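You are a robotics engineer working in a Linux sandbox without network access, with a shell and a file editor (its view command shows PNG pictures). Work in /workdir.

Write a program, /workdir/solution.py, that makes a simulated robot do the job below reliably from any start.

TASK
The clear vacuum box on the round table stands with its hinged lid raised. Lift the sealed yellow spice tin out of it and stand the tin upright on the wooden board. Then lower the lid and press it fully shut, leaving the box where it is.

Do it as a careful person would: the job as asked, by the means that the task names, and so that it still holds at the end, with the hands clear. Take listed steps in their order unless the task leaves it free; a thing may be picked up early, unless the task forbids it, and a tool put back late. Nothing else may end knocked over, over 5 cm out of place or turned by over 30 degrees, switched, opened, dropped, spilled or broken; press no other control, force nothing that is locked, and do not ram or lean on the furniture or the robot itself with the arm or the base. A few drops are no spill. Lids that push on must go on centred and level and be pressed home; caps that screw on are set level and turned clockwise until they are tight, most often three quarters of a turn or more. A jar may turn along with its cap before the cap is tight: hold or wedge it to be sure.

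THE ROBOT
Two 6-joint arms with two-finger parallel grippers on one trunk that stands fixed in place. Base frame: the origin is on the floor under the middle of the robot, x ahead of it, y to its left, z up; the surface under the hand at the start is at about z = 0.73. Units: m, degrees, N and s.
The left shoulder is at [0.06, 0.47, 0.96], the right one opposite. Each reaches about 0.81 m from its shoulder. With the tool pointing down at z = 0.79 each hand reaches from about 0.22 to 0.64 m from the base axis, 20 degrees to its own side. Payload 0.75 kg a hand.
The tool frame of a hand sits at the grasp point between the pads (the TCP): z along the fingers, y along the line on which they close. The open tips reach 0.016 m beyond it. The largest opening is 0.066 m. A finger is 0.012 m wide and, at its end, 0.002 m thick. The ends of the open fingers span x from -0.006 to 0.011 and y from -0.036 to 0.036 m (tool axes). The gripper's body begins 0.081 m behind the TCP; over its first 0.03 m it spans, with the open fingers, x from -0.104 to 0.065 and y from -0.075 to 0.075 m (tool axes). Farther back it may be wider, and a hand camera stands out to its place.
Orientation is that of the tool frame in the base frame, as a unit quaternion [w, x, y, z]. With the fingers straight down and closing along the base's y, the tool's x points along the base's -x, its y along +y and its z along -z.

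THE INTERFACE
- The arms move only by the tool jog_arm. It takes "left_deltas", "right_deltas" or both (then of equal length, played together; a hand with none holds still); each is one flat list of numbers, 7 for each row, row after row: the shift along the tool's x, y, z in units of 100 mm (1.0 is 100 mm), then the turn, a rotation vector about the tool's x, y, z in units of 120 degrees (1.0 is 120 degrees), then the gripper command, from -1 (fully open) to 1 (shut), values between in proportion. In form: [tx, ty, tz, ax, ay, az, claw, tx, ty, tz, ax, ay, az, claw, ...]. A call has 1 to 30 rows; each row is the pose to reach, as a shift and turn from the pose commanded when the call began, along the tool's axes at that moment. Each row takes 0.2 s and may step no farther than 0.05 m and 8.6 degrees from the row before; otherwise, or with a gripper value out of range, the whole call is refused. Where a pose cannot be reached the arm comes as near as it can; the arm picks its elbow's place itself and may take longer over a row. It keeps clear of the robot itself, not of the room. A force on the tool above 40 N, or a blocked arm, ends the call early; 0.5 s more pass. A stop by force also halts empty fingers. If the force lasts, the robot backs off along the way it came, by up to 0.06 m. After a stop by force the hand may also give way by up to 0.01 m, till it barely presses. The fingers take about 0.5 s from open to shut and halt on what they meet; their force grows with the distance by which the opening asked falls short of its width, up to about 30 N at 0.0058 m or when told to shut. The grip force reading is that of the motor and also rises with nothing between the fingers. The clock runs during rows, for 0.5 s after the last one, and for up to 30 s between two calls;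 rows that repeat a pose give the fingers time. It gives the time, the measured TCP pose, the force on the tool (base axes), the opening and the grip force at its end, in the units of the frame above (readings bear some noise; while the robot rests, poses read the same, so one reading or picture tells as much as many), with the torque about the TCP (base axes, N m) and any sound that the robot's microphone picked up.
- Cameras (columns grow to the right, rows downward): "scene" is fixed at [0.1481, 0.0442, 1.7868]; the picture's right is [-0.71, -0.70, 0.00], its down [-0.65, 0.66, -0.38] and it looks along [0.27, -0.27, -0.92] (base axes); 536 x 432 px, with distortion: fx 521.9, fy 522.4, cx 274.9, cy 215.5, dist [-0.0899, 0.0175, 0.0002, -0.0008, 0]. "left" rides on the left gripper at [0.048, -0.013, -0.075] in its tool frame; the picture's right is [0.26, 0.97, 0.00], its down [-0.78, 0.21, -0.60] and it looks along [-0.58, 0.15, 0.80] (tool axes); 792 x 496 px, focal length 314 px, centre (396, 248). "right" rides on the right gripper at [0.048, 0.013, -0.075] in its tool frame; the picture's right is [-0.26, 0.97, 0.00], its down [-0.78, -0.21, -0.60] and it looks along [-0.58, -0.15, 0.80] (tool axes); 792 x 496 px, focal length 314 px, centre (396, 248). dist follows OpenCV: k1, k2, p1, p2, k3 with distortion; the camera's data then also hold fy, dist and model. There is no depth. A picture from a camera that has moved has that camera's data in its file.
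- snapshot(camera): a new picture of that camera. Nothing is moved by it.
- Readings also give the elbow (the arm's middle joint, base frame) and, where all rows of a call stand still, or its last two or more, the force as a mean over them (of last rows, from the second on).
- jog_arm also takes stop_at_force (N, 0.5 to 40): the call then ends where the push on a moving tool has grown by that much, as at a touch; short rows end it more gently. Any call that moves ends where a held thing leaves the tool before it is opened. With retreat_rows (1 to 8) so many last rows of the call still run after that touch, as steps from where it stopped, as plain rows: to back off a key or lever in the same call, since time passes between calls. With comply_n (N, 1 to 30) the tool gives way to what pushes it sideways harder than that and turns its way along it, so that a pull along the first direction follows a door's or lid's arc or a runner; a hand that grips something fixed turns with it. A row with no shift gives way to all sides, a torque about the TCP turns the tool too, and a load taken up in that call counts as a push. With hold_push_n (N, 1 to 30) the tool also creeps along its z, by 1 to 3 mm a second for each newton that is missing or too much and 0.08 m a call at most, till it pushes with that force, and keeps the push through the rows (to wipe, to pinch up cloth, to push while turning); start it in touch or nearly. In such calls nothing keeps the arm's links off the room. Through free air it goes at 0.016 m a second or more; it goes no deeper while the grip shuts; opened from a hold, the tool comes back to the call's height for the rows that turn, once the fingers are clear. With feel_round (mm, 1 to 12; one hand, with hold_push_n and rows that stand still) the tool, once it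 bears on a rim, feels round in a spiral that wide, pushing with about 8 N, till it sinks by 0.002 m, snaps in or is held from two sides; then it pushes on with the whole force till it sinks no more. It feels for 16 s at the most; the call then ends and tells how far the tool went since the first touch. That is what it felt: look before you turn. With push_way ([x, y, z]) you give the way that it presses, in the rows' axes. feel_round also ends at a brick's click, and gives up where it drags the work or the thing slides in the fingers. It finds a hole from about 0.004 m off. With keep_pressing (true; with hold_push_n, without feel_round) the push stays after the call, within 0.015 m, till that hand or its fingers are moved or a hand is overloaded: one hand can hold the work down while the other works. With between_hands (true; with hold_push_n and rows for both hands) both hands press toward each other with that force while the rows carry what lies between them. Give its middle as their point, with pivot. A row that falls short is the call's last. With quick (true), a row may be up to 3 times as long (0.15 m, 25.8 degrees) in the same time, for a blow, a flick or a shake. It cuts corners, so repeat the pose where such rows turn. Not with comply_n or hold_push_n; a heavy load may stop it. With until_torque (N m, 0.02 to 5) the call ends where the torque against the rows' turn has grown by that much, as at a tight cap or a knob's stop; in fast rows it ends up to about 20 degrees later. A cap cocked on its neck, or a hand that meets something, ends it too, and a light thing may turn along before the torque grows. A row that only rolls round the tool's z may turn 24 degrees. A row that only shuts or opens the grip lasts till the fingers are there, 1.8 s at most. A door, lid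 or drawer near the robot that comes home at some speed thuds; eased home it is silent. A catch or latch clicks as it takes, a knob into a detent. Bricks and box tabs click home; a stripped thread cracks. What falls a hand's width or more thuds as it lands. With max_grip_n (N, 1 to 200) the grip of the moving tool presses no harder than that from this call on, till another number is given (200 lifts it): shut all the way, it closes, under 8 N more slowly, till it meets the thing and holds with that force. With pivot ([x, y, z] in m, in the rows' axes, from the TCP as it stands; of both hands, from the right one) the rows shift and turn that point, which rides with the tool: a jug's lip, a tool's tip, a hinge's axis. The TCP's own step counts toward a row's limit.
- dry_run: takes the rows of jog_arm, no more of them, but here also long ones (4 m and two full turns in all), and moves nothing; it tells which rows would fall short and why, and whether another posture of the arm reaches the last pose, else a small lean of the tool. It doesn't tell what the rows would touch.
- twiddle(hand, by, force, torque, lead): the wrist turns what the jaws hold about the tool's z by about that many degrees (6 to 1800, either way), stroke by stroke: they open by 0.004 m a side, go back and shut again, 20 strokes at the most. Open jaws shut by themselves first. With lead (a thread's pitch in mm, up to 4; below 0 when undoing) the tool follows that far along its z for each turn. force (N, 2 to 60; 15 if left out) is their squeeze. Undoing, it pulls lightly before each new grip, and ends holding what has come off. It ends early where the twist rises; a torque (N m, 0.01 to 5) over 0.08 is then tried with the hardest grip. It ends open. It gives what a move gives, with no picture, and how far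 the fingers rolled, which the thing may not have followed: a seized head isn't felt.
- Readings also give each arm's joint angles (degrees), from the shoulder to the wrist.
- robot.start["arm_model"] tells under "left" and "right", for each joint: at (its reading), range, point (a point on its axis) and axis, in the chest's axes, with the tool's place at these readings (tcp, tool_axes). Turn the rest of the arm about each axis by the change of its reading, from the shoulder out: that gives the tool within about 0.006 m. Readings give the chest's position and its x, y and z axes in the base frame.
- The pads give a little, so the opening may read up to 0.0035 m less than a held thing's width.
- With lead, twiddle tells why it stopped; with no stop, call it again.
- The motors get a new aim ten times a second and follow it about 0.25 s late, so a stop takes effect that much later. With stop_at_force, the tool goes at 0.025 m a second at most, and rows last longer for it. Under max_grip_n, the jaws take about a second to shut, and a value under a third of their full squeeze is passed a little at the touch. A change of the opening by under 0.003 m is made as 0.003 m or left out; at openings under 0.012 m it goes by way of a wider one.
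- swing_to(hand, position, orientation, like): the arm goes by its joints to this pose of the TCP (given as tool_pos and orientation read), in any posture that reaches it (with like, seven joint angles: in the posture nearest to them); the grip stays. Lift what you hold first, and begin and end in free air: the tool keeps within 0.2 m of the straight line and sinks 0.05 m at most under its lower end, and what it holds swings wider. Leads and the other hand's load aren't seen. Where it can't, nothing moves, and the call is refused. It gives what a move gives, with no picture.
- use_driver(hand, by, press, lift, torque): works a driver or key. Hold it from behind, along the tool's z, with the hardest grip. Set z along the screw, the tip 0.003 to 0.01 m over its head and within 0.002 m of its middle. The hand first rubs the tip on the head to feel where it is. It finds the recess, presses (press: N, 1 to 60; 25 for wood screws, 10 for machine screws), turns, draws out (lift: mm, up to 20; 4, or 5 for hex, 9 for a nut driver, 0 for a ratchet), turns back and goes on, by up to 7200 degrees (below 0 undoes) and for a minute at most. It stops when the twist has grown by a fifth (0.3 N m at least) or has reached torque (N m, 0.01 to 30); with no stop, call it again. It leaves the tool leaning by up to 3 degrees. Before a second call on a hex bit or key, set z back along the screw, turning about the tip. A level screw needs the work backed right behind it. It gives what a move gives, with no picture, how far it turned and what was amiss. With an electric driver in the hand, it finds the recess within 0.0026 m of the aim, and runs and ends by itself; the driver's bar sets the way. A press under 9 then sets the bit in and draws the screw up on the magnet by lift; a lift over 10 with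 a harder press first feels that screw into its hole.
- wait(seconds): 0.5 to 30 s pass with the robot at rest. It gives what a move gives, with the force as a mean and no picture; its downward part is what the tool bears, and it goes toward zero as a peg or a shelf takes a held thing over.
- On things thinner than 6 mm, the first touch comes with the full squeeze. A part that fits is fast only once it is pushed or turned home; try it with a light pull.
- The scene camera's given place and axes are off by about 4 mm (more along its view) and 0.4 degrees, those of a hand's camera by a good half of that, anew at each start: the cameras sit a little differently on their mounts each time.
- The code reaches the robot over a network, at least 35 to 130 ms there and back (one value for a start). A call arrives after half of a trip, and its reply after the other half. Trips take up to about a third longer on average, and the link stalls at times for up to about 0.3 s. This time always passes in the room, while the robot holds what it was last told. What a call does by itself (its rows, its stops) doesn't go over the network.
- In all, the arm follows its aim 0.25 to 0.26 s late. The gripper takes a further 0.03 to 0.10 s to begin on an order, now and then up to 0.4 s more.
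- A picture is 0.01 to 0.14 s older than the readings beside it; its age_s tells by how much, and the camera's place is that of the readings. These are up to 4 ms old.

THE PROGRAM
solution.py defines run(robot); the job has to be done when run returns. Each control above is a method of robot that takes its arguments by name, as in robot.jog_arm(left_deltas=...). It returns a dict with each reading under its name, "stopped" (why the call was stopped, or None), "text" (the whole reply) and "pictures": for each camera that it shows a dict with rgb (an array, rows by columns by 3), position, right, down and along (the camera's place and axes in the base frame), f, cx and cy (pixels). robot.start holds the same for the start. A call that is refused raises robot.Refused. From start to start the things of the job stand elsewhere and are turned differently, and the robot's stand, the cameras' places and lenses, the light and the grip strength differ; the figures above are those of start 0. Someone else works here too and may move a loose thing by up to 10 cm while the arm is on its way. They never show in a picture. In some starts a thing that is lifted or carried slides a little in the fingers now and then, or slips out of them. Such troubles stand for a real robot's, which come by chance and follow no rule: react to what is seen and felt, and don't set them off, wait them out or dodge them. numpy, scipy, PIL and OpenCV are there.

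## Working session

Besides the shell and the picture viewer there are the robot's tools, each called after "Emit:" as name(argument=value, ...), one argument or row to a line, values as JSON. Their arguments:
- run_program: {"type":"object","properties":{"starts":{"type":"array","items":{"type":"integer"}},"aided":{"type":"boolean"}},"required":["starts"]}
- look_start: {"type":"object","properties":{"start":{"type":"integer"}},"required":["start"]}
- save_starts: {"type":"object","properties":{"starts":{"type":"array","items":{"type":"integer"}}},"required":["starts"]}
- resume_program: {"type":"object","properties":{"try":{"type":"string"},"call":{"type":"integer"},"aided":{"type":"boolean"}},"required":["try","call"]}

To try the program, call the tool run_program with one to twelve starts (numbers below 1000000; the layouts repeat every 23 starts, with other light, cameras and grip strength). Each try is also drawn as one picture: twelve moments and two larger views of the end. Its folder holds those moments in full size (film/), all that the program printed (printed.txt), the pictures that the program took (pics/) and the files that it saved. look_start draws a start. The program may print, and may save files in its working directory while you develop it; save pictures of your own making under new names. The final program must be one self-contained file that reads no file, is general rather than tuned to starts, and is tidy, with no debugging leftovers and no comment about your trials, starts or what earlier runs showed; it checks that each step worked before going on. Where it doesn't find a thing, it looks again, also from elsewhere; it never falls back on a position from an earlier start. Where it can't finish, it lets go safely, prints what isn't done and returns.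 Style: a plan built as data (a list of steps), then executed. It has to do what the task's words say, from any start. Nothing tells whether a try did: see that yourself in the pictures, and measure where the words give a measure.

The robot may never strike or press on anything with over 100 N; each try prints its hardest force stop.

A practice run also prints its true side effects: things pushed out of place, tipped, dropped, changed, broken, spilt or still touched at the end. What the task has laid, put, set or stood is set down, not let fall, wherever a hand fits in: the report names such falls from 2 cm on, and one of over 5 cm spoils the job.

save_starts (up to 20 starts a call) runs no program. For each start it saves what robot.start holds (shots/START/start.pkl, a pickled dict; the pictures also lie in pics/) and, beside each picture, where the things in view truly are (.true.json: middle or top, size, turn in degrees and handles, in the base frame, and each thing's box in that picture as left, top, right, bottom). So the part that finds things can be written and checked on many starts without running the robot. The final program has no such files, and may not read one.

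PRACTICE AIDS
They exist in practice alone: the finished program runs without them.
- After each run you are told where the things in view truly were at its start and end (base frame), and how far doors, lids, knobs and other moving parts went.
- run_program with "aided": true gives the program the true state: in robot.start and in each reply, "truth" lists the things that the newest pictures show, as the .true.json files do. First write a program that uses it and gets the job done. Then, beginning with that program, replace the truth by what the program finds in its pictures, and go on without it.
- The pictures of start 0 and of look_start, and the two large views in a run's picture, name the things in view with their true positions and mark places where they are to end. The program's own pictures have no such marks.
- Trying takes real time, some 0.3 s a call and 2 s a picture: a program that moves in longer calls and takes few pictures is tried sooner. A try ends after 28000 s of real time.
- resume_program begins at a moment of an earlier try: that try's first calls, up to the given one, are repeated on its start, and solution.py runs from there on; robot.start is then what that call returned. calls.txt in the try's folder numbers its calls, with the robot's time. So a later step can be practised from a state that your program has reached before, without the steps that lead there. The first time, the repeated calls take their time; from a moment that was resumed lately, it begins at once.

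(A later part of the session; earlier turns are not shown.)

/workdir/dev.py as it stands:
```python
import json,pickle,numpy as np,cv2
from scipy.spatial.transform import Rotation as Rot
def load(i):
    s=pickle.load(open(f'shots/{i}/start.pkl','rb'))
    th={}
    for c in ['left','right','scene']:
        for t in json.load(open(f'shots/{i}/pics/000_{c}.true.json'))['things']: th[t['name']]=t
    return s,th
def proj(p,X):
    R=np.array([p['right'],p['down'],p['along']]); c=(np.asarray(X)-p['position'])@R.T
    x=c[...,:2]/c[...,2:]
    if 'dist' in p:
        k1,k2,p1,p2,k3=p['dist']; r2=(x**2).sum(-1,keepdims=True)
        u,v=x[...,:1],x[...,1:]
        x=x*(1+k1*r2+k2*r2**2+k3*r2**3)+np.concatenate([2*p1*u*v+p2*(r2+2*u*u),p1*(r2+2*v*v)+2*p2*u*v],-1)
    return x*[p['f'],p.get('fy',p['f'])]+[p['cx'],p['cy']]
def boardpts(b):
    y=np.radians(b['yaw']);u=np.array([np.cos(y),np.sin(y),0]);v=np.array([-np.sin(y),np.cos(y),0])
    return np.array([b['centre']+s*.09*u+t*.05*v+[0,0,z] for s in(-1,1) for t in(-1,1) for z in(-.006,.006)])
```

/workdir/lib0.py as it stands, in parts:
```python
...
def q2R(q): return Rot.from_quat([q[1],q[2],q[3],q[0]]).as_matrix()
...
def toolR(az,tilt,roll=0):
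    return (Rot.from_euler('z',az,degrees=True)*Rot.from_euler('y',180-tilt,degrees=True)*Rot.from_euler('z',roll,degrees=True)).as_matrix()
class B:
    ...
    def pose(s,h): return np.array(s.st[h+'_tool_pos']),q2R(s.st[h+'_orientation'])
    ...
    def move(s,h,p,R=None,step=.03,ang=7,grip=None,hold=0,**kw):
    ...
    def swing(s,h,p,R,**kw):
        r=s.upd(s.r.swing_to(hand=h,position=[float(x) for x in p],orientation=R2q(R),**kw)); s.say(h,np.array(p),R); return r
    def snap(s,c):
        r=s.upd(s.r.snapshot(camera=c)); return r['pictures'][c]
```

```bash
cd /workdir; ls -R runs/003_start0 | head -40; cat runs/003_start0/calls.txt | cut -c1-150; head -30 runs/003_start0/printed.txt; cat > t2.py <<'E'
from dev import *
import glob
ims=[]
for roll in (0,90,-90):
    f=glob.glob(f'**/g{roll}.pkl',recursive=True)[0]
    p,(t,R)=pickle.load(open(f,'rb'))
    # rectify on the tool's plane
    N=520;sc=0.0006
    g=np.stack(np.meshgrid(np.arange(N),np.arange(N)),-1).astype(float)
    u=(g[...,0]-N/2)*sc; z=(g[...,1]-N+60)*sc
    ax=R[:,1] if roll==0 else R[:,0]
    X=t+u[...,None]*ax+z[...,None]*R[:,2]
    q=proj(p,X).astype('float32')
    im=cv2.remap(p['rgb'][...,::-1].copy(),q[...,0],q[...,1],cv2.INTER_CUBIC)
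    im=(255*(im/255.)**.5).astype('uint8')
    for k in range(-14,15,2):
        x=int(N/2+k*.01/sc); cv2.line(im,(x,0),(x,N),(0,255,0) if k==0 else (90,160,90),1); cv2.putText(im,str(k),(x-8,12),0,.4,(0,255,255))
    for k in range(-26,3,2):
        y=int(N-60+k*.01/sc); cv2.line(im,(0,y),(N,y),(0,255,0) if k==0 else (90,160,90),1); cv2.putText(im,str(k),(0,y),0,.4,(0,255,255))
    ims.append(im)
cv2.imwrite('v/z.png',np.hstack(ims))
E
python3 t2.py
```

```text
runs/003_start0:
calls.txt
film
film.png
g-90.pkl
g0.pkl
g90.pkl
pics
printed.txt
solution.py

runs/003_start0/film:
00_0s.png
01_7s.png
02_7s.png
03_7s.png
04_7s.png
05_11s.png
06_11s.png
07_17s.png
08_17s.png
09_18s.png
10_18s.png
11_18s.png

runs/003_start0/pics:
000_left.json
000_left.png
000_right.json
000_right.png
000_scene.json
000_scene.png
006_scene.json
006_scene.png
009_scene.json
009_scene.png
013_scene.json
013_scene.png
014_left.json
014_left.png
1 2.0 s swing_to
2 4.6 s jog_arm
3 6.5 s jog_arm
4 7.3 s jog_arm
5 7.4 s snapshot
6 10.6 s jog_arm
7 11.4 s jog_arm
8 11.4 s snapshot
9 17.2 s jog_arm
10 18.0 s jog_arm
11 18.1 s snapshot
12 18.1 s snapshot
13 18.2 s dry_run
t=2.0 left at [0.3344 0.4686 1.1434] err [ 4.4 -1.4 -6.6] rot [0.  1.6 0. ] F [12.2, -0.9, 9.4] o 0.066 q [0.3, -13.0, 0.0, 88.0, 0.0, 106.6, 0.2] stop None
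clock: 2.0
left_tool_pos: [0.3344, 0.4686, 1.1434]
left_orientation: [-0.014, 0.0, 1.0, 0.0]
left_ft_force: [12.2, -0.9, 9.4]
left_wrist_torque: [-0.07, 0.35, -0.01]
left_opening: 0.066
left_gripper_force: 0.0
left_joint angles: [0.3, -13.0, 0.0, 88.0, 0.0, 106.6, 0.2]
left_elbow: [0.05, 0.47, 1.266]
right_tool_pos: [0.3084, -0.2824, 1.162]
right_orientation: [-0.004, 0.0, 1.0, -0.002]
right_ft_force: [-2.4, -0.5, -1.4]
right_wrist_torque: [-0.05, 0.0, -0.05]
right_opening: 0.066
right_gripper_force: 0.0
right_joint angles: [37.0, -5.7, 0.0, 76.8, 0.2, 109.5, 37.0]
right_elbow: [0.0832, -0.452, 1.2638]
chest position: [0.0001, 0.0, 0.9601]
chest axes: [[1.0, 0.0001, 0.0], [-0.0001, 1.0, 0.0], [0.0, 0.0, 1.0]]
t=4.6 right at [ 0.402  -0.1981  1.2428] err [ 2.   1.9 -7.2] rot [-0.7  0.9 -0.3] F [7.4, 6.9, 8.4] o 0.066 q [35.5, -6.4, 0.0, 72.3, 6.9, 70.7, -8.9] stop None
clock: 4.6
left_tool_pos: [0.3339, 0.4692, 1.1434]
left_orientation: [-0.014, 0.0, 1.0, 0.0]
left_ft_force: [11.7, -1.1, 8.2]
left_wrist_torque: [-0.03, 0.3, -0.02]
left_opening: 0.066
left_gripper_force: 0.1
left_joint angles: [0.2, -13.2, 0.0, 88.2, 0.0, 106.6, 0.1]
left_elbow: [0.05, 0.47, 1.266]
```

View /workdir/v/z.png

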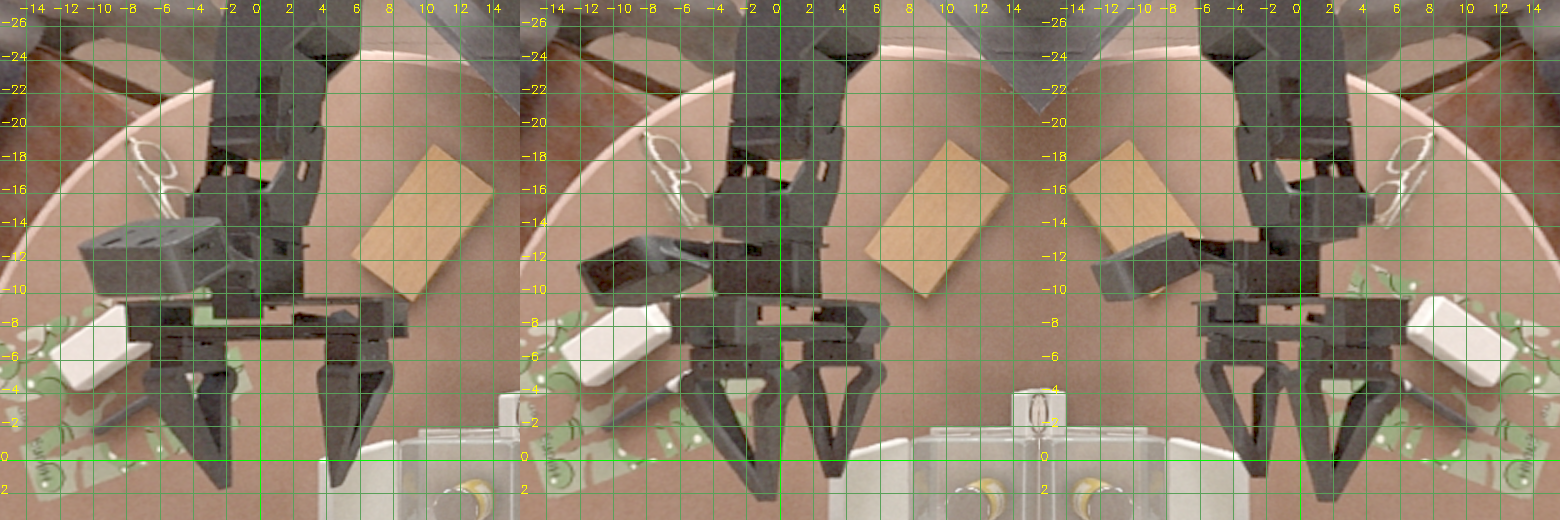

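```bash
cd /workdir; cat > e1.py <<'E'
def run(robot):
    b=B(robot)
    r=b.swing('left',[0.33,0.47,1.15],toolR(0,0))
    cam=robot.start['pictures']['scene']['position']
    t=np.array([0.42,-0.08,1.22])
    z=np.array([1,1,0])/2**.5
    for _ in range(3):
        v=t-0.08*z-cam; v/=np.linalg.norm(v); z=z-v*(z@v); z/=np.linalg.norm(z)
    R=np.array([v,np.cross(z,v),z]).T
    for roll in (0,90,-90):
        Rr=R@Rot.from_euler('z',roll,degrees=True).as_matrix()
        b.move('right',t,Rr); b.move('right',t,Rr)
        p=b.snap('scene')
        pickle.dump((p,b.pose('right')),open(f'g{roll}.pkl','wb'))
E
cat lib0.py e1.py > solution.py
```

```text
(no output)
```

Emit:
run_program(
  starts=[0],
  aided=true,
)

```text
start 0: the program ran to its end; ended at 15 s after 10 calls; force stops 0; side effects: none; picture: runs/004_start0/film.png
truly, at the start (base frame, m): spice tin middle [0.573, -0.078, 0.771], turned -135.0 degrees; cheese board middle [0.366, -0.378, 0.736], turned -172.0 degrees; vacuum box lid middle [0.621, -0.125, 0.899], turned to 90.0 degrees (shut 0.0, open 90.0)
truly, at the end (base frame, m): spice tin middle [0.573, -0.078, 0.771], turned -135.0 degrees; cheese board middle [0.366, -0.378, 0.736], turned -172.0 degrees; vacuum box lid middle [0.621, -0.125, 0.899], turned to 90.0 degrees (shut 0.0, open 90.0); vacuum box pump middle [0.682, -0.131, 0.887], slid to -0.0 (shut 0.0, open 0.028)
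truly, parts that move: vacuum box lid turns from 0 (shut) to 90 (open) degrees: 90 at the start, 90 to 90 on the way, 90 at the end; vacuum box pump slides from 0 (shut) to 28 (open) mm: -0 at the start, -0 to -0 on the way, -0 at the end
t=2.0 left at [0.3344 0.4686 1.1434] err [ 4.4 -1.4 -6.6] rot [0.  1.6 0. ] F [12.2, -0.9, 9.4] o 0.066 q [0.3, -13.0, 0.0, 88.0, 0.0, 106.6, 0.2] stop None
t=6.3 right at [ 0.4173 -0.0811  1.2223] err [-2.7 -1.1  2.3] rot [-0.   0.1 -0. ] F [-2.7, -1.8, 3.1] o 0.066 q [48.3, -5.2, 0.0, 104.4, -168.1, 11.2, 142.0] stop None
t=7.3 right at [ 0.4204 -0.0795  1.2184] err [ 0.4  0.5 -1.6] rot [-0.2 -0.1  0.2] F [-3.3, -3.6, 1.3] o 0.066 q [47.9, -4.4, 0.0, 104.4, -171.7, 11.9, 145.2] stop None
t=9.2 right at [ 0.421  -0.0796  1.2175] err [ 1.   0.4 -2.5] rot [-37.4 -38.   -2.4] F [-7.1, -4.5, -1.5] o 0.066 q [48.5, -4.3, 0.0, 104.3, -164.0, 12.1, 174.5] stop None
t=10.1 right at [ 0.42   -0.0786  1.2179] err [ 0.   1.4 -2.1] rot [-33.9 -33.6  -2.8] F [-9.2, -5.8, -4.6] o 0.066 q [49.1, -4.3, 0.0, 104.1, -158.1, 12.2, 174.4] stop None
t=14.6 right at [ 0.4185 -0.0765  1.2204] err [-1.5  3.5  0.4] rot [1.9 2.  0.5] F [1.2, 1.6, 2.1] o 0.066 q [48.4, -4.3, 0.0, 103.9, -169.4, 11.8, 55.9] stop None
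t=15.4 right at [ 0.421  -0.0788  1.2194] err [ 1.   1.2 -0.6] rot [-0.3  0.  -0.3] F [5.5, 6.1, 2.1] o 0.066 q [48.3, -4.3, 0.0, 103.9, -167.3, 11.8, 50.9] stop None
```

```bash
cd /workdir; sed -i "s#glob.glob(f'\*\*/g{roll}.pkl',recursive=True)\[0\]#sorted(glob.glob(f'runs/*/g{roll}.pkl'))[-1]#" t2.py; python3 t2.py
```

```text
(no output)
```

View /workdir/v/z.png

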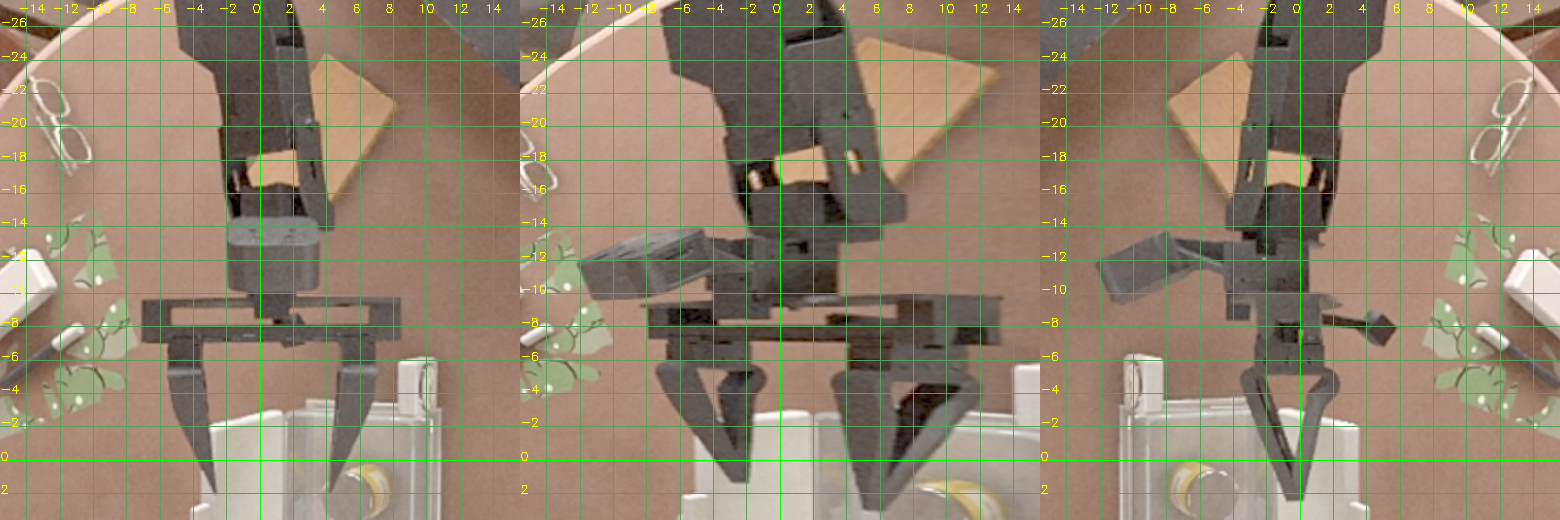

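```bash
cd /workdir; cat > e1.py <<'E'
def run(robot):
    b=B(robot)
    th={t['name']:t for t in robot.start['truth']}
    piv=np.array(th['vacuum box lid']['pivot']); a=np.array(th['vacuum box lid']['axis']); a/=np.linalg.norm(a)
    Z=np.array([0,0,1.]); bb=np.cross(a,Z); az=np.degrees(np.arctan2(bb[1],bb[0]))
    def lid(cam='scene'):
        r=robot.snapshot(camera=cam)
        print('   ',[(t['name'],t.get('now'),t['centre']) for t in r['truth'] if 'box' in t['name']])
    def pt(al,r,n):
        al=np.radians(al); return piv+r*(-np.cos(al)*bb+np.sin(al)*Z)+n*(np.sin(al)*bb+np.cos(al)*Z)
    h='left'
    tin=np.array(th['spice tin']['centre'])
    b.move(h,tin+[0,0,.22]-.12*bb,toolR(az,20)); b.snap(h)
    b.move(h,tin+[0,0,.10]-.06*bb,toolR(az,35)); b.move(h,tin+[0,0,.10]-.06*bb,toolR(az,35)); b.snap(h)
    b.move(h,tin+[0,0,.22]-.12*bb,toolR(az,20))
    R=toolR(az,0)
    b.move(h,pt(90,.22,-.08),R); b.snap(h)
    b.move(h,pt(90,.21,.03),R,grip=1); b.move(h,pt(90,.15,.03),R); b.move(h,pt(90,.15,.03),R); b.snap(h)
    for al in (80,70,60,50,40):
        b.move(h,pt(al,.14,.015),R,step=.01); lid()
    b.move(h,pt(40,.14,.06),R); lid(); robot.wait(seconds=2); lid(); b.snap(h)
    for al in (30,20,10,5):
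        b.move(h,pt(al,.14,.016),R,step=.01); lid()
    for n in (.016,.010,.005,0,-.005,-.01):
        r=b.move(h,pt(0,.14,n),R,step=.003); lid(); print([l for l in r['text'].split('\n') if not l.startswith(('left','right','chest','clock'))])
    b.move(h,pt(0,.14,.1),R); lid(); b.snap(h)
E
cat lib0.py e1.py > solution.py
```

```text
(no output)
```

Emit:
run_program(
  starts=[8],
  aided=true,
)

```text
start 8: the program ran to its end; ended at 40 s after 50 calls; force stops 3, the hardest at 52 N; side effects: none; picture: runs/005_start8/film.png
truly, at the start (base frame, m): spice tin middle [0.436, 0.3, 0.771], turned -90.0 degrees; cheese board middle [0.378, -0.045, 0.736], turned -162.0 degrees; vacuum box lid middle [0.503, 0.301, 0.899], turned to 90.0 degrees (shut 0.0, open 90.0); vacuum box pump middle [0.551, 0.34, 0.887], slid to -0.0 (shut 0.0, open 0.028); vacuum box middle [0.436, 0.275, 0.767], turned -90.0 degrees
truly, at the end (base frame, m): cheese board middle [0.378, -0.045, 0.736], turned -162.0 degrees; vacuum box lid middle [0.435, 0.301, 0.814], turned to -0.0 degrees (shut 0.0, open 90.0); vacuum box pump middle [0.446, 0.34, 0.862], slid to -0.0 (shut 0.0, open 0.028); vacuum box air key middle [0.406, 0.25, 0.825], slid to -0.0 (shut 0.0, open 0.003); vacuum box middle [0.436, 0.275, 0.767], turned -90.0 degrees
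truly, parts that move: vacuum box lid turns from 0 (shut) to 90 (open) degrees: 90 at the start, -0 to 90 on the way, -0 at the end; vacuum box pump slides from 0 (shut) to 28 (open) mm: -0 at the start, -0 to -0 on the way, -0 at the end; vacuum box air key slides from 0 (shut) to 3 (open) mm: -0 at the start, -0 to -0 on the way, -0 at the end
um box pump', -0.0, [0.446, 0.34, 0.862]), ('vacuum box', None, [0.436, 0.275, 0.767])]
['stops so far: 1, the hardest at 47 N', 'stopped in row 4 (left hand): the force on the tool passed its limit at 47 N (the readings are from after the stop); the commanded pose is now the measured one']
t=34.6 left at [0.3749 0.2973 0.8375] err [ 3.9 -2.7 15.5] rot [-0.8 -1.6 -0.2] F [-11.4, 4.1, 26.3] o 0.0004 q [28.7, 13.8, 0.0, 118.1, -0.1, 46.4, 28.6] stop None
    [('vacuum box lid', -0.0, [0.434, 0.301, 0.814]), ('vacuum box air key', -0.0, [0.406, 0.25, 0.825]), ('vacuum box pump', -0.0, [0.446, 0.34, 0.862]), ('vacuum box', None, [0.436, 0.275, 0.767])]
['stops so far: 1, the hardest at 47 N']
t=35.9 left at [0.3746 0.2975 0.8376] err [ 3.6 -2.5 20.6] rot [-0.8 -1.5 -0.1] F [-4.6, 3.7, -0.5] o 0.0 q [28.7, 13.7, 0.0, 118.1, 0.0, 46.5, 28.5] stop stopped in row 3 (left hand): the force on the tool passed its limit at 48 N (the readings are from after the stop); the commanded pose is now the measured one
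    [('vacuum box lid', -0.0, [0.434, 0.301, 0.814]), ('vacuum box air key', -0.0, [0.406, 0.25, 0.825]), ('vacuum box pump', -0.0, [0.446, 0.34, 0.862]), ('vacuum box', None, [0.436, 0.275, 0.767])]
['stops so far: 2, the hardest at 48 N', 'stopped in row 3 (left hand): the force on the tool passed its limit at 48 N (the readings are from after the stop); the commanded pose is now the measured one']
t=38.1 left at [0.3755 0.2962 0.8377] err [ 4.5 -3.8 25.7] rot [-1.4 -1.9 -0.1] F [-0.4, 0.0, 1.7] o 0.002 q [28.7, 13.6, 0.0, 118.3, 0.4, 45.7, 28.3] stop stopped in row 8 (left hand): the force on the tool passed its limit at 52 N (the readings are from after the stop); the commanded pose is now the measured one
    [('vacuum box lid', -0.0, [0.435, 0.301, 0.814]), ('vacuum box air key', -0.0, [0.406, 0.25, 0.825]), ('vacuum box pump', -0.0, [0.446, 0.34, 0.862]), ('vacuum box', None, [0.436, 0.275, 0.767])]
['stops so far: 3, the hardest at 52 N', 'stopped in row 8 (left hand): the force on the tool passed its limit at 52 N (the readings are from after the stop); the commanded pose is now the measured one']
t=39.4 left at [0.3666 0.3023 0.9105] err [ -4.4   2.3 -11.5] rot [ 0.7  1.3 -0.2] F [-0.3, -0.8, -8.7] o 0.0 q [28.7, 6.0, 0.0, 112.3, 0.0, 63.2, 28.4] stop None
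    [('vacuum box lid', -0.0, [0.435, 0.301, 0.814]), ('vacuum box pump', -0.0, [0.446, 0.34, 0.862]), ('vacuum box air key', -0.0, [0.406, 0.25, 0.825]), ('vacuum box', None, [0.436, 0.275, 0.767])]
```

```bash
cd /workdir; ls runs; sed -e "s/, ('vacuum box air key'[^)]*)//; s/, ('vacuum box pump'[^)]*)//; s/ q \[[^]]*\]//" runs/005_start8/printed.txt | cut -c1-260 | head -42; ls runs/005_start8/pics | grep png
```

```text
003_start0
004_start0
005_start8
t=1.6 left at [0.3157 0.2985 0.9967] err [-0.3 -1.5  5.7] rot [-0.   0.3  0.1] F [5.8, -3.7, 5.1] o 0.0661 stop None
t=3.3 left at [0.3786 0.3008 0.873 ] err [2.6 0.8 2. ] rot [-0.5 -1.   0.3] F [0.5, -3.7, 5.0] o 0.0661 stop None
t=4.1 left at [0.3765 0.3002 0.8695] err [ 0.5  0.2 -1.5] rot [-0.4 -0.  -0.4] F [-1.0, 0.8, 4.6] o 0.0661 stop None
t=5.8 left at [0.3151 0.2989 0.9775] err [ -0.9  -1.1 -13.5] rot [ 1.9  1.6 -0. ] F [1.8, 0.0, -9.6] o 0.0661 stop None
t=7.4 left at [0.4297 0.3016 1.0524] err [-1.3  1.6 10.4] rot [-0.9 -1.  -0.3] F [-15.3, 6.0, -6.4] o 0.0661 stop None
t=9.2 left at [0.5414 0.2955 1.0345] err [ 0.4 -4.5  2.5] rot [-0.3  0.2  0.2] F [-26.4, 8.6, -11.8] o 0.0 stop None
t=10.3 left at [0.5409 0.3011 0.9522] err [ -0.1   1.1 -19.8] rot [0.6 2.1 0.2] F [26.2, -10.4, 1.9] o 0.0 stop None
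t=11.2 left at [0.5406 0.3016 0.9689] err [-0.4  1.6 -3.1] rot [ 0.3  0.  -0.2] F [20.0, -7.2, 0.5] o 0.0 stop None
t=12.9 left at [0.5054 0.3027 0.9665] err [3.9 2.7 4. ] rot [ 0.1 -0.3 -0.1] F [23.5, -7.7, 2.3] o 0.0 stop None
    [('vacuum box lid', 82.7, [0.494, 0.301, 0.897]), ('vacuum box', None, [0.436, 0.275, 0.767])]
t=14.2 left at [0.4777 0.2991 0.9594] err [ 0.5 -0.9  0.7] rot [-0.3 -0.3  0.1] F [20.2, -6.9, 2.8] o 0.0 stop None
    [('vacuum box lid', 70.3, [0.478, 0.301, 0.891]), ('vacuum box', None, [0.436, 0.275, 0.767])]
t=15.4 left at [0.4519 0.301  0.9504] err [-2.1  1.  -0.3] rot [-0.2 -0.1 -0. ] F [18.3, -6.5, 1.3] o 0.0 stop None
    [('vacuum box lid', 58.3, [0.464, 0.301, 0.883]), ('vacuum box', None, [0.436, 0.275, 0.767])]
t=16.7 left at [0.4329 0.2989 0.9415] err [ 0.4 -1.1  2.6] rot [0.2 0.2 0. ] F [17.7, -6.1, 0.3] o 0.0 stop None
    [('vacuum box lid', 49.5, [0.456, 0.301, 0.875]), ('vacuum box', None, [0.436, 0.275, 0.767])]
t=18.0 left at [0.4141 0.3    0.9243] err [0.7 0.  0.8] rot [-0.  -0.3  0.1] F [17.2, -6.9, -0.2] o 0.0 stop None
    [('vacuum box lid', 39.0, [0.447, 0.301, 0.864]), ('vacuum box', None, [0.436, 0.275, 0.767])]
t=19.1 left at [0.4359 0.2994 0.967 ] err [-6.4 -0.6  9. ] rot [-0.5 -1.5  0.1] F [-15.4, 6.4, -3.5] o 0.0 stop None
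    [('vacuum box lid', 38.9, [0.447, 0.301, 0.864]), ('vacuum box', None, [0.436, 0.275, 0.767])]
    [('vacuum box lid', 38.9, [0.447, 0.301, 0.864]), ('vacuum box', None, [0.436, 0.275, 0.767])]
t=24.2 left at [0.4044 0.3002 0.9058] err [ 6.6  0.2 -0.1] rot [-0.1  0.3 -0.2] F [7.4, -1.8, 3.2] o 0.0 stop None
    [('vacuum box lid', 30.2, [0.441, 0.301, 0.854]), ('vacuum box', None, [0.436, 0.275, 0.767])]
t=25.5 left at [0.383  0.3013 0.8782] err [-1.9  1.3 -6.7] rot [0.6 1.1 0. ] F [14.8, -5.7, -2.5] o 0.0 stop None
    [('vacuum box lid', 16.3, [0.435, 0.301, 0.836]), ('vacuum box', None, [0.436, 0.275, 0.767])]
t=26.6 left at [0.3745 0.3    0.8623] err [-1.4  0.   0.2] rot [-0.  -0.1  0.1] F [13.5, -6.1, -3.2] o 0.0 stop None
    [('vacuum box lid', 9.6, [0.434, 0.301, 0.827]), ('vacuum box', None, [0.436, 0.275, 0.767])]
t=27.7 left at [0.3745 0.2987 0.8577] err [ 1.6 -1.3  7.6] rot [-0.5 -1.3  0.1] F [7.0, -2.7, 2.7] o 0.0 stop None
    [('vacuum box lid', 7.8, [0.434, 0.301, 0.825]), ('vacuum box', None, [0.436, 0.275, 0.767])]
t=29.8 left at [0.3735 0.2987 0.8433] err [ 2.5 -1.3  5.3] rot [-0.3 -0.5 -0.1] F [2.3, -1.0, 9.3] o 0.0 stop None
    [('vacuum box lid', 2.2, [0.434, 0.301, 0.817]), ('vacuum box', None, [0.436, 0.275, 0.767])]
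[]
t=31.3 left at [0.3731 0.2992 0.8374] err [ 2.1 -0.8  5.4] rot [-0.3 -0.6 -0.1] F [-2.5, 1.6, 22.1] o 0.0 stop None
    [('vacuum box lid', -0.0, [0.434, 0.301, 0.814]), ('vacuum box', None, [0.436, 0.275, 0.767])]
['heard: click']
t=32.8 left at [0.3726 0.2981 0.8379] err [ 1.6 -1.9 10.9] rot [-0.3 -0.7 -0.2] F [-4.8, 2.6, -0.2] o 0.0 stop stopped in row 4 (left hand): the force on the tool passed its limit at 47 N (the readings are from after the stop); the commanded pose is now the me
    [('vacuum box lid', -0.0, [0.434, 0.301, 0.814]), ('vacuum box', None, [0.436, 0.275, 0.767])]
['stops so far: 1, the hardest at 47 N', 'stopped in row 4 (left hand): the force on the tool passed its limit at 47 N (the readings are from after the stop); the commanded pose is now the measured one']
t=34.6 left at [0.3749 0.2973 0.8375] err [ 3.9 -2.7 15.5] rot [-0.8 -1.6 -0.2] F [-11.4, 4.1, 26.3] o 0.0004 stop None
    [('vacuum box lid', -0.0, [0.434, 0.301, 0.814]), ('vacuum box', None, [0.436, 0.275, 0.767])]
['stops so far: 1, the hardest at 47 N']
t=35.9 left at [0.3746 0.2975 0.8376] err [ 3.6 -2.5 20.6] rot [-0.8 -1.5 -0.1] F [-4.6, 3.7, -0.5] o 0.0 stop stopped in row 3 (left hand): the force on the tool passed its limit at 48 N (the readings are from after the stop); the commanded pose is now the me
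000_left.png
000_right.png
000_scene.png
002_left.png
005_left.png
009_left.png
014_left.png
016_scene.png
018_scene.png
020_scene.png
022_scene.png
024_scene.png
026_scene.png
028_scene.png
029_left.png
031_scene.png
033_scene.png
035_scene.png
037_scene.png
039_scene.png
041_scene.png
043_scene.png
045_scene.png
047_scene.png
049_scene.png
051_scene.png
052_left.png
```

View /workdir/runs/005_start8/film.png

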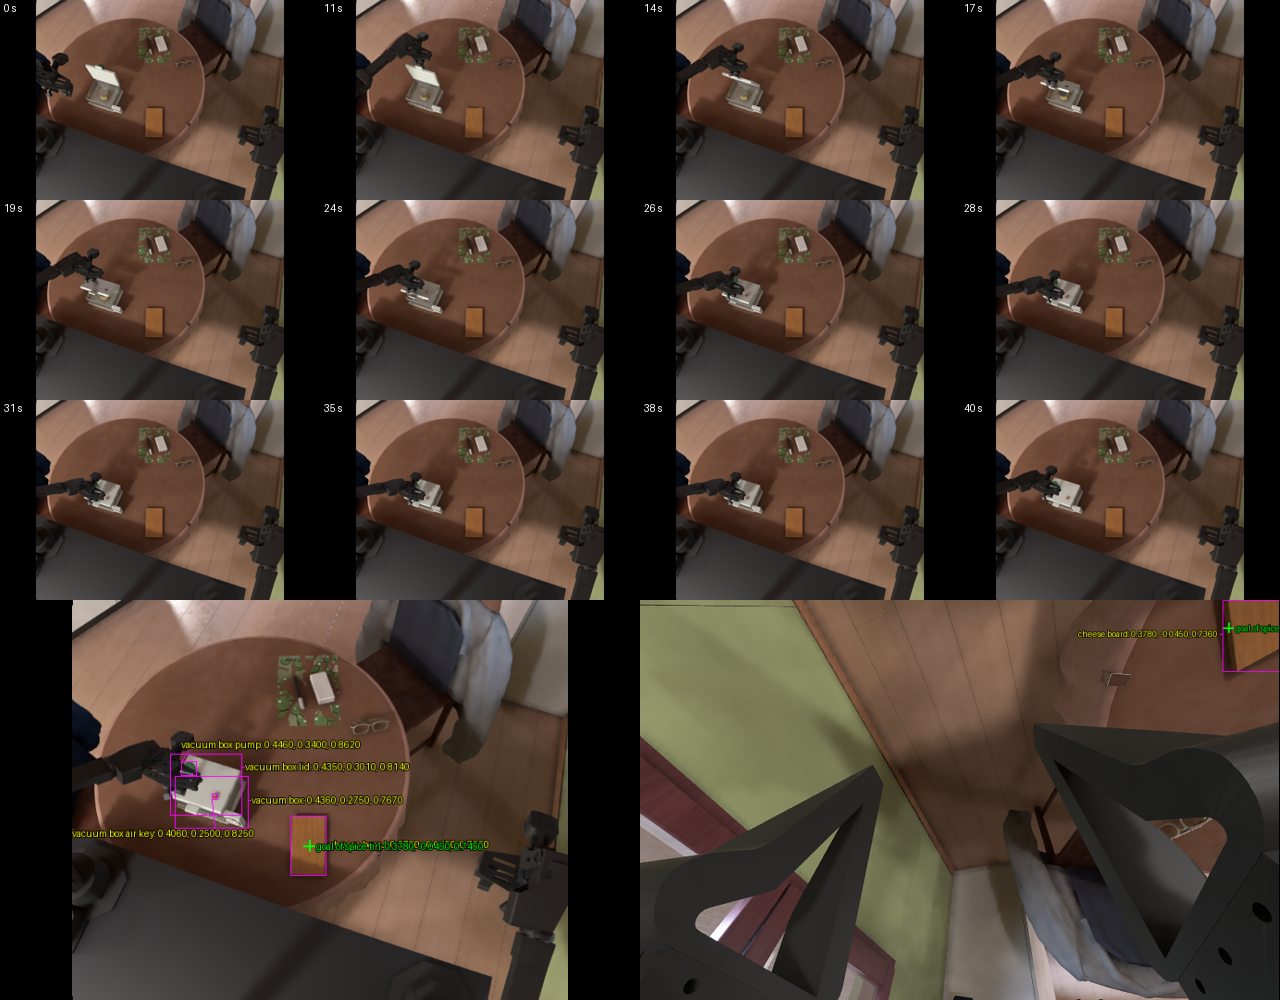

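```bash
cd /workdir; cat > mont.py <<'E'
import sys,cv2,numpy as np
def mont(ims,cols,out='v/h.png',scale=1):
    h=max(a.shape[0] for a in ims);w=max(a.shape[1] for a in ims)
    ims=[cv2.copyMakeBorder(a,0,h-a.shape[0],0,w-a.shape[1],0) for a in ims]
    while len(ims)%cols: ims.append(ims[0]*0)
    m=np.vstack([np.hstack(ims[i:i+cols]) for i in range(0,len(ims),cols)])
    cv2.imwrite(out,cv2.resize(m,None,fx=scale,fy=scale,interpolation=cv2.INTER_AREA if scale<1 else cv2.INTER_CUBIC))
if __name__=='__main__':
    mont([cv2.imread(f) for f in sys.argv[3:]],int(sys.argv[1]),scale=float(sys.argv[2]))
E
d=runs/005_start8/pics; python3 mont.py 2 1 $d/002_left.png $d/005_left.png $d/009_left.png $d/052_left.png
```

```text
(no output)
```

View /workdir/v/h.png

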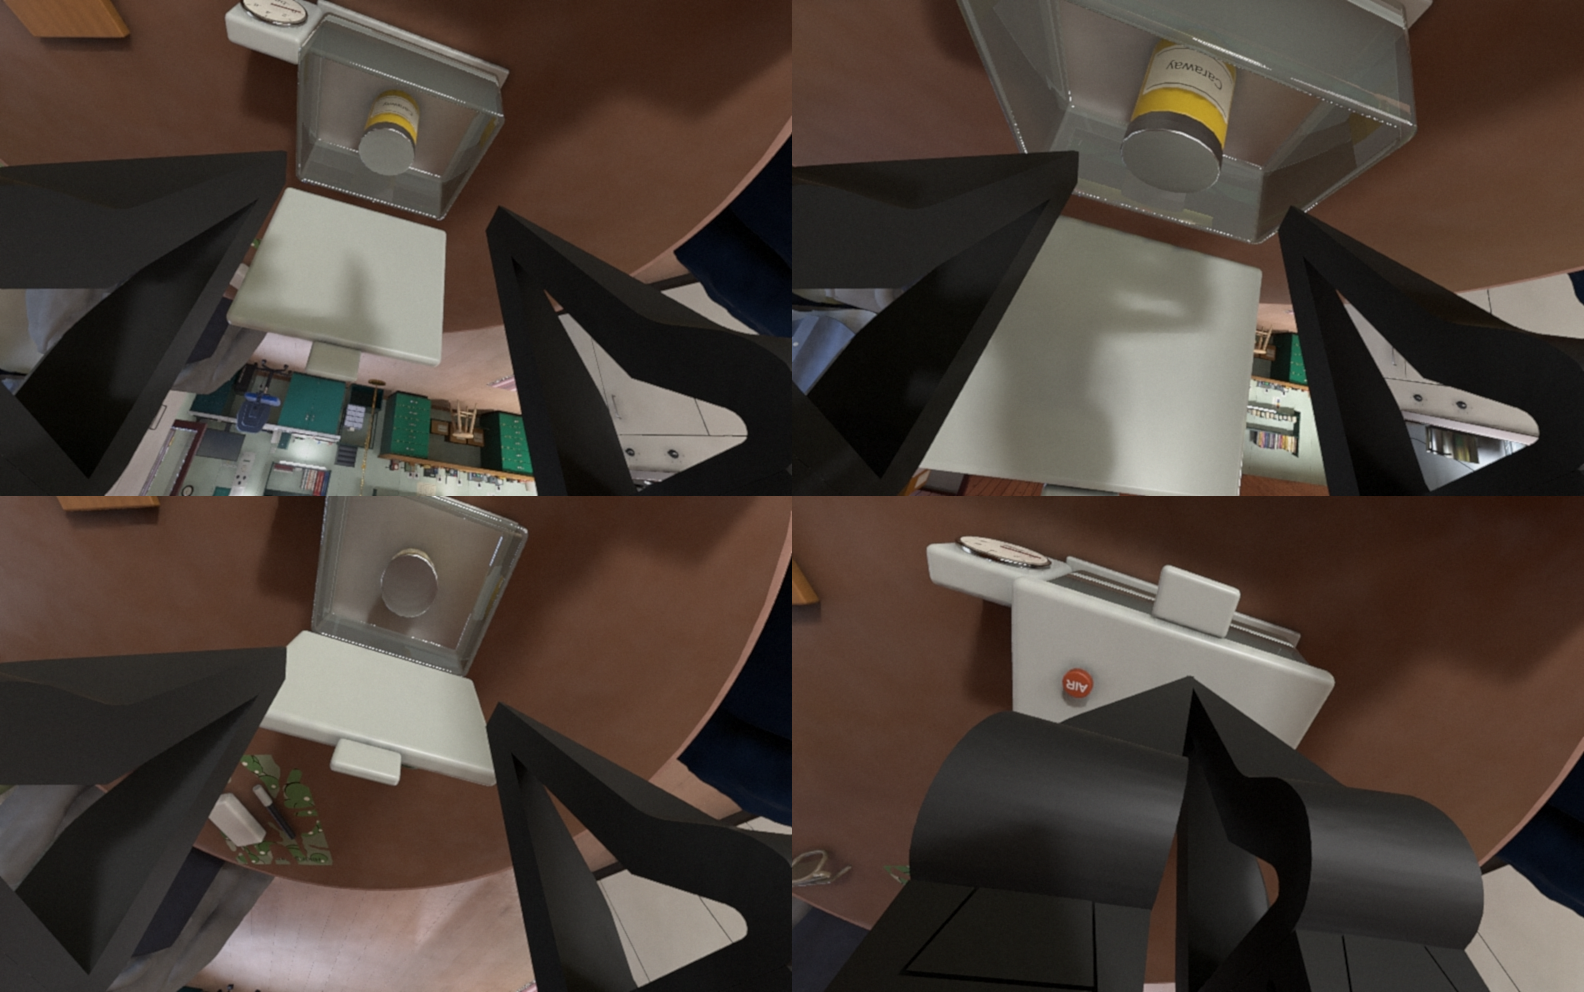

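```bash
cd /workdir; cat > kin0.py <<'E'
def rot(axis,deg): return Rot.from_euler(axis,deg,degrees=True).as_matrix()
class Kin:
    def __init__(s,model,chest):
        pt=np.array(model['point']); s.sh=pt[1]+chest; s.side=model['axis'][0][2]
        s.l1,s.l2,s.l3=0.30594,0.3,0.2; s.bend=11.31
        s.sign=np.array([s.side,1,1,s.side,1,s.side])
    def fk(s,q):
        A=rot('z',q[0]); e=s.sh+s.l1*(A@rot('y',q[1]+s.bend))[:,2]
        F=A@rot('y',q[1]+q[2]); w=e+s.l2*F[:,2]
        R=F@rot('z',q[3])@rot('y',q[4])@rot('z',q[5])
        return w+s.l3*R[:,2],R
    def ik(s,p,R):
        w=p-s.l3*R[:,2]-s.sh; d=np.linalg.norm(w); q0=np.degrees(np.arctan2(w[1],w[0]))
        if d>s.l1+s.l2: return None
        el=np.degrees(np.arccos((d*d-s.l1**2-s.l2**2)/(2*s.l1*s.l2)))
        up=np.degrees(np.arccos(w[2]/d)-np.arccos((d*d+s.l1**2-s.l2**2)/(2*d*s.l1)))
        M=(rot('z',q0)@rot('y',up+el)).T@R
        return np.array([q0,up-s.bend,el+s.bend,*Rot.from_matrix(M).as_euler('ZYZ',degrees=True)])
    def read(s,a): return np.delete(np.array(a,float),2)*s.sign
E
cat > t3.py <<'E'
exec(open('lib0.py').read()+open('kin0.py').read())
for i in (0,8,31):
  s=pickle.load(open(f'shots/{i}/start.pkl','rb'))
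  for h in ('left','right'):
    k=Kin(s['arm_model'][h],np.array([0,0,.96])); q=k.read(s[h+'_joint angles'])
    p,R=k.fk(q); print(q,p-s[h+'_tool_pos'],Rot.from_matrix(R.T@q2R(s[h+'_orientation'])).as_rotvec(degrees=True),k.ik(np.array(s[h+'_tool_pos']),q2R(s[h+'_orientation']))-q)
E
python3 t3.py
cat > e1.py <<'E'
def run(robot):
    b=B(robot); rng=np.random.default_rng(1); data=[]
    K={h:Kin(robot.start['arm_model'][h],np.array([0,0,.96])) for h in ('left','right')}
    cmd={}
    for h in K:
        q=np.array([0,0,85,0,70,0.]); p,R=K[h].fk(q); b.swing(h,p,R); cmd[h]=q
    for it in range(70):
        rows={};new={}
        if it%5==0:
            base=np.array([rng.uniform(-15,15),0,0,rng.uniform(-50,50),rng.uniform(35,95),rng.uniform(-60,60)])
            while True:
                base[1]=rng.uniform(-10,55);base[2]=rng.uniform(35,110)
                if 0.97<K['left'].fk(base)[0][2]<1.25 and K['left'].fk(base)[0][0]>.33: break
        for h in K:
            q=base*K[h].sign+[-12*K[h].side,0,0,0,0,0] if it%5==0 else cmd[h]+rng.choice([-1,1],6)*rng.uniform(1,5,6)
            new[h]=q
        n=min(30,int(max(np.abs(new[h]-cmd[h]).max() for h in K)/3.5)+3)
        for h in K:
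            p0,R0=K[h].fk(cmd[h]); out=[]
            for t in np.arange(1,n+1)/n:
                p,R=K[h].fk(cmd[h]+(new[h]-cmd[h])*(0.5*t+0.5*t*t*(3-2*t)))
                out+=[*(R0.T@(p-p0)*10),*(Rot.from_matrix(R0.T@R).as_rotvec(degrees=True)/120),-1]
            rows[h+'_deltas']=[float(x) for x in out]
        try: r=robot.jog_arm(**rows)
        except robot.Refused as e: print('refused',e); continue
        r2=robot.wait(seconds=.5) if it%7==0 else r
        for h in K:
            m=K[h].read(r[h+'_joint angles'])
            data.append((h,cmd[h],new[h],m,K[h].read(r2[h+'_joint angles']),r[h+'_ft_force']))
            cmd[h]=new[h]
        if r['stopped']:
            print(it,r['stopped'])
            for h in K: cmd[h]=K[h].read(r[h+'_joint angles'])
    pickle.dump(data,open('fr.pkl','wb'))
E
cat lib0.py kin0.py e1.py > solution.py
```

```text
[-62.1  31.7  37.7  -0.  111.4 -62. ] [-0.0001 -0.0001 -0.0006] [ 0.0191 -0.0313  0.0145] [ 0.0055  0.0082 -0.1399  0.0202  0.1002  0.0273]
[ 37.   -5.7  76.8   0.1 109.5  37. ] [ 0.0002  0.0005 -0.0002] [ 0.058  -0.0776  0.0334] [ 0.0053 -0.0915  0.0526 -0.0986  0.0119  0.0058]
[-35.8 -14.9  91.3  -0.1 104.1 -35.7] [ 0.0001 -0.0001  0.0002] [-0.0158 -0.0041 -0.0094] [-0.0096 -0.0389  0.0737  0.0156 -0.0289 -0.0151]
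[ -0.1 -19.3  90.7   0.1 108.9  -0.2] [ 0.0005 -0.0001  0.0004] [-0.0189  0.0441 -0.0971] [ 0.0057 -0.0768  0.1381  0.0198 -0.0172 -0.0851]
[-4.8 -3.5 87.9 -0.1 96.1 -4.8] [ 0.0003 -0.0001  0.0001] [ 0.0573 -0.0482 -0.0099] [ 0.0378 -0.0915  0.1202 -0.0531 -0.0815  0.0223]
[ -0.1 -19.3  90.7   0.1 108.9  -0.2] [0.0004 0.     0.0002] [-0.019   0.1587 -0.097 ] [-0.0176  0.0255  0.0115  0.0192  0.1218 -0.1084]
```

Emit:
run_program(
  starts=[0,3,8],
)

```text
start 0: the program ran to its end; ended at 156 s after 82 calls; force stops 0; side effects: none; picture: runs/006_start0/film.png
truly, at the start (base frame, m): spice tin middle [0.573, -0.078, 0.771], turned -135.0 degrees; cheese board middle [0.366, -0.378, 0.736], turned -172.0 degrees; vacuum box lid middle [0.621, -0.125, 0.899], turned to 90.0 degrees (shut 0.0, open 90.0)
truly, at the end (base frame, m): spice tin middle [0.573, -0.078, 0.771], turned -135.0 degrees; cheese board middle [0.366, -0.378, 0.736], turned -172.0 degrees; vacuum box lid middle [0.621, -0.125, 0.899], turned to 90.0 degrees (shut 0.0, open 90.0); folded glasses middle [0.573, -0.643, 0.751], turned -105.0 degrees; power bank middle [0.764, -0.552, 0.744], turned 170.0 degrees
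truly, parts that move: vacuum box lid turns from 0 (shut) to 90 (open) degrees: 90 at the start, 90 to 90 on the way, 90 at the end; vacuum box pump slides from 0 (shut) to 28 (open) mm: -0 at the start, -0 to -0 on the way, -0 at the end
t=2.0 left at [0.5076 0.4683 1.0885] err [  4.2  -1.7 -16.4] rot [ 0.1  2.4 -0.1] F [17.0, -0.6, 6.8] o 0.066 q [0.3, 2.3, 0.0, 84.7, -0.2, 70.5, 0.2] stop None
t=3.5 right at [ 0.5026 -0.4683  1.1038] err [-0.8  1.7 -1.1] rot [0.1 0.6 0.2] F [0.3, 0.7, 6.3] o 0.066 q [0.2, 0.3, 0.0, 84.7, 0.1, 70.6, 0.0] stop None

start 3: the program ran to its end; ended at 158 s after 82 calls; force stops 0; side effects: none; picture: runs/006_start3/film.png
truly, at the start (base frame, m): spice tin middle [0.544, 0.021, 0.771], turned -135.0 degrees; cheese board middle [0.262, -0.121, 0.736], turned 145.0 degrees; vacuum box lid middle [0.593, -0.026, 0.899], turned to 90.0 degrees (shut 0.0, open 90.0)
truly, at the end (base frame, m): spice tin middle [0.544, 0.021, 0.771], turned -135.0 degrees; cheese board middle [0.262, -0.121, 0.736], turned 145.0 degrees; vacuum box lid middle [0.593, -0.026, 0.899], turned to 90.0 degrees (shut 0.0, open 90.0); folded glasses middle [0.545, -0.544, 0.751], turned -105.0 degrees
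truly, parts that move: vacuum box lid turns from 0 (shut) to 90 (open) degrees: 90 at the start, 90 to 90 on the way, 90 at the end; vacuum box pump slides from 0 (shut) to 28 (open) mm: -0 at the start, -0 to -0 on the way, -0 at the end
t=1.9 left at [0.5072 0.4688 1.089 ] err [  3.8  -1.2 -15.9] rot [-0.   2.3  0.1] F [19.2, -0.5, 8.8] o 0.0661 q [0.2, 2.2, 0.0, 84.8, -0.1, 70.4, 0.2] stop None
t=3.9 right at [ 0.5074 -0.4689  1.0878] err [  4.    1.1 -17.1] rot [ 0.2  2.5 -0.2] F [18.0, 1.2, 6.3] o 0.0661 q [0.1, 2.2, 0.0, 84.9, 0.1, 70.4, 0.3] stop None

start 8: the program ran to its end; ended at 157 s after 82 calls; force stops 0; side effects: none; picture: runs/006_start8/film.png
truly, at the start (base frame, m): spice tin middle [0.436, 0.3, 0.771], turned -90.0 degrees; cheese board middle [0.378, -0.045, 0.736], turned -162.0 degrees; vacuum box lid middle [0.503, 0.301, 0.899], turned to 90.0 degrees (shut 0.0, open 90.0); vacuum box pump middle [0.551, 0.34, 0.887], slid to -0.0 (shut 0.0, open 0.028); vacuum box middle [0.436, 0.275, 0.767], turned -90.0 degrees
truly, at the end (base frame, m): spice tin middle [0.436, 0.3, 0.771], turned -90.0 degrees; cheese board middle [0.378, -0.045, 0.736], turned -162.0 degrees; vacuum box lid middle [0.503, 0.301, 0.899], turned to 90.0 degrees (shut 0.0, open 90.0); vacuum box pump middle [0.551, 0.34, 0.887], slid to -0.0 (shut 0.0, open 0.028)
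truly, parts that move: vacuum box lid turns from 0 (shut) to 90 (open) degrees: 90 at the start, 90 to 90 on the way, 90 at the end; vacuum box pump slides from 0 (shut) to 28 (open) mm: -0 at the start, -0 to -0 on the way, -0 at the end; table window right casement turns from 0 (shut) to 104 (open) degrees: 0 at the start, 0 to 0 on the way, 0 at the end
t=1.5 left at [0.4993 0.4688 1.0984] err [-4.1 -1.2 -6.5] rot [ 0.   1.5 -0.1] F [-15.0, -0.2, -7.4] o 0.0661 q [0.2, 0.2, 0.0, 85.6, -0.1, 70.7, 0.1] stop None
t=3.0 right at [ 0.4996 -0.4687  1.0984] err [-3.8  1.3 -6.5] rot [-0.   1.5  0.2] F [-13.2, 0.8, -7.1] o 0.0661 q [0.2, 0.2, 0.0, 85.6, 0.0, 70.7, -0.1] stop None
```

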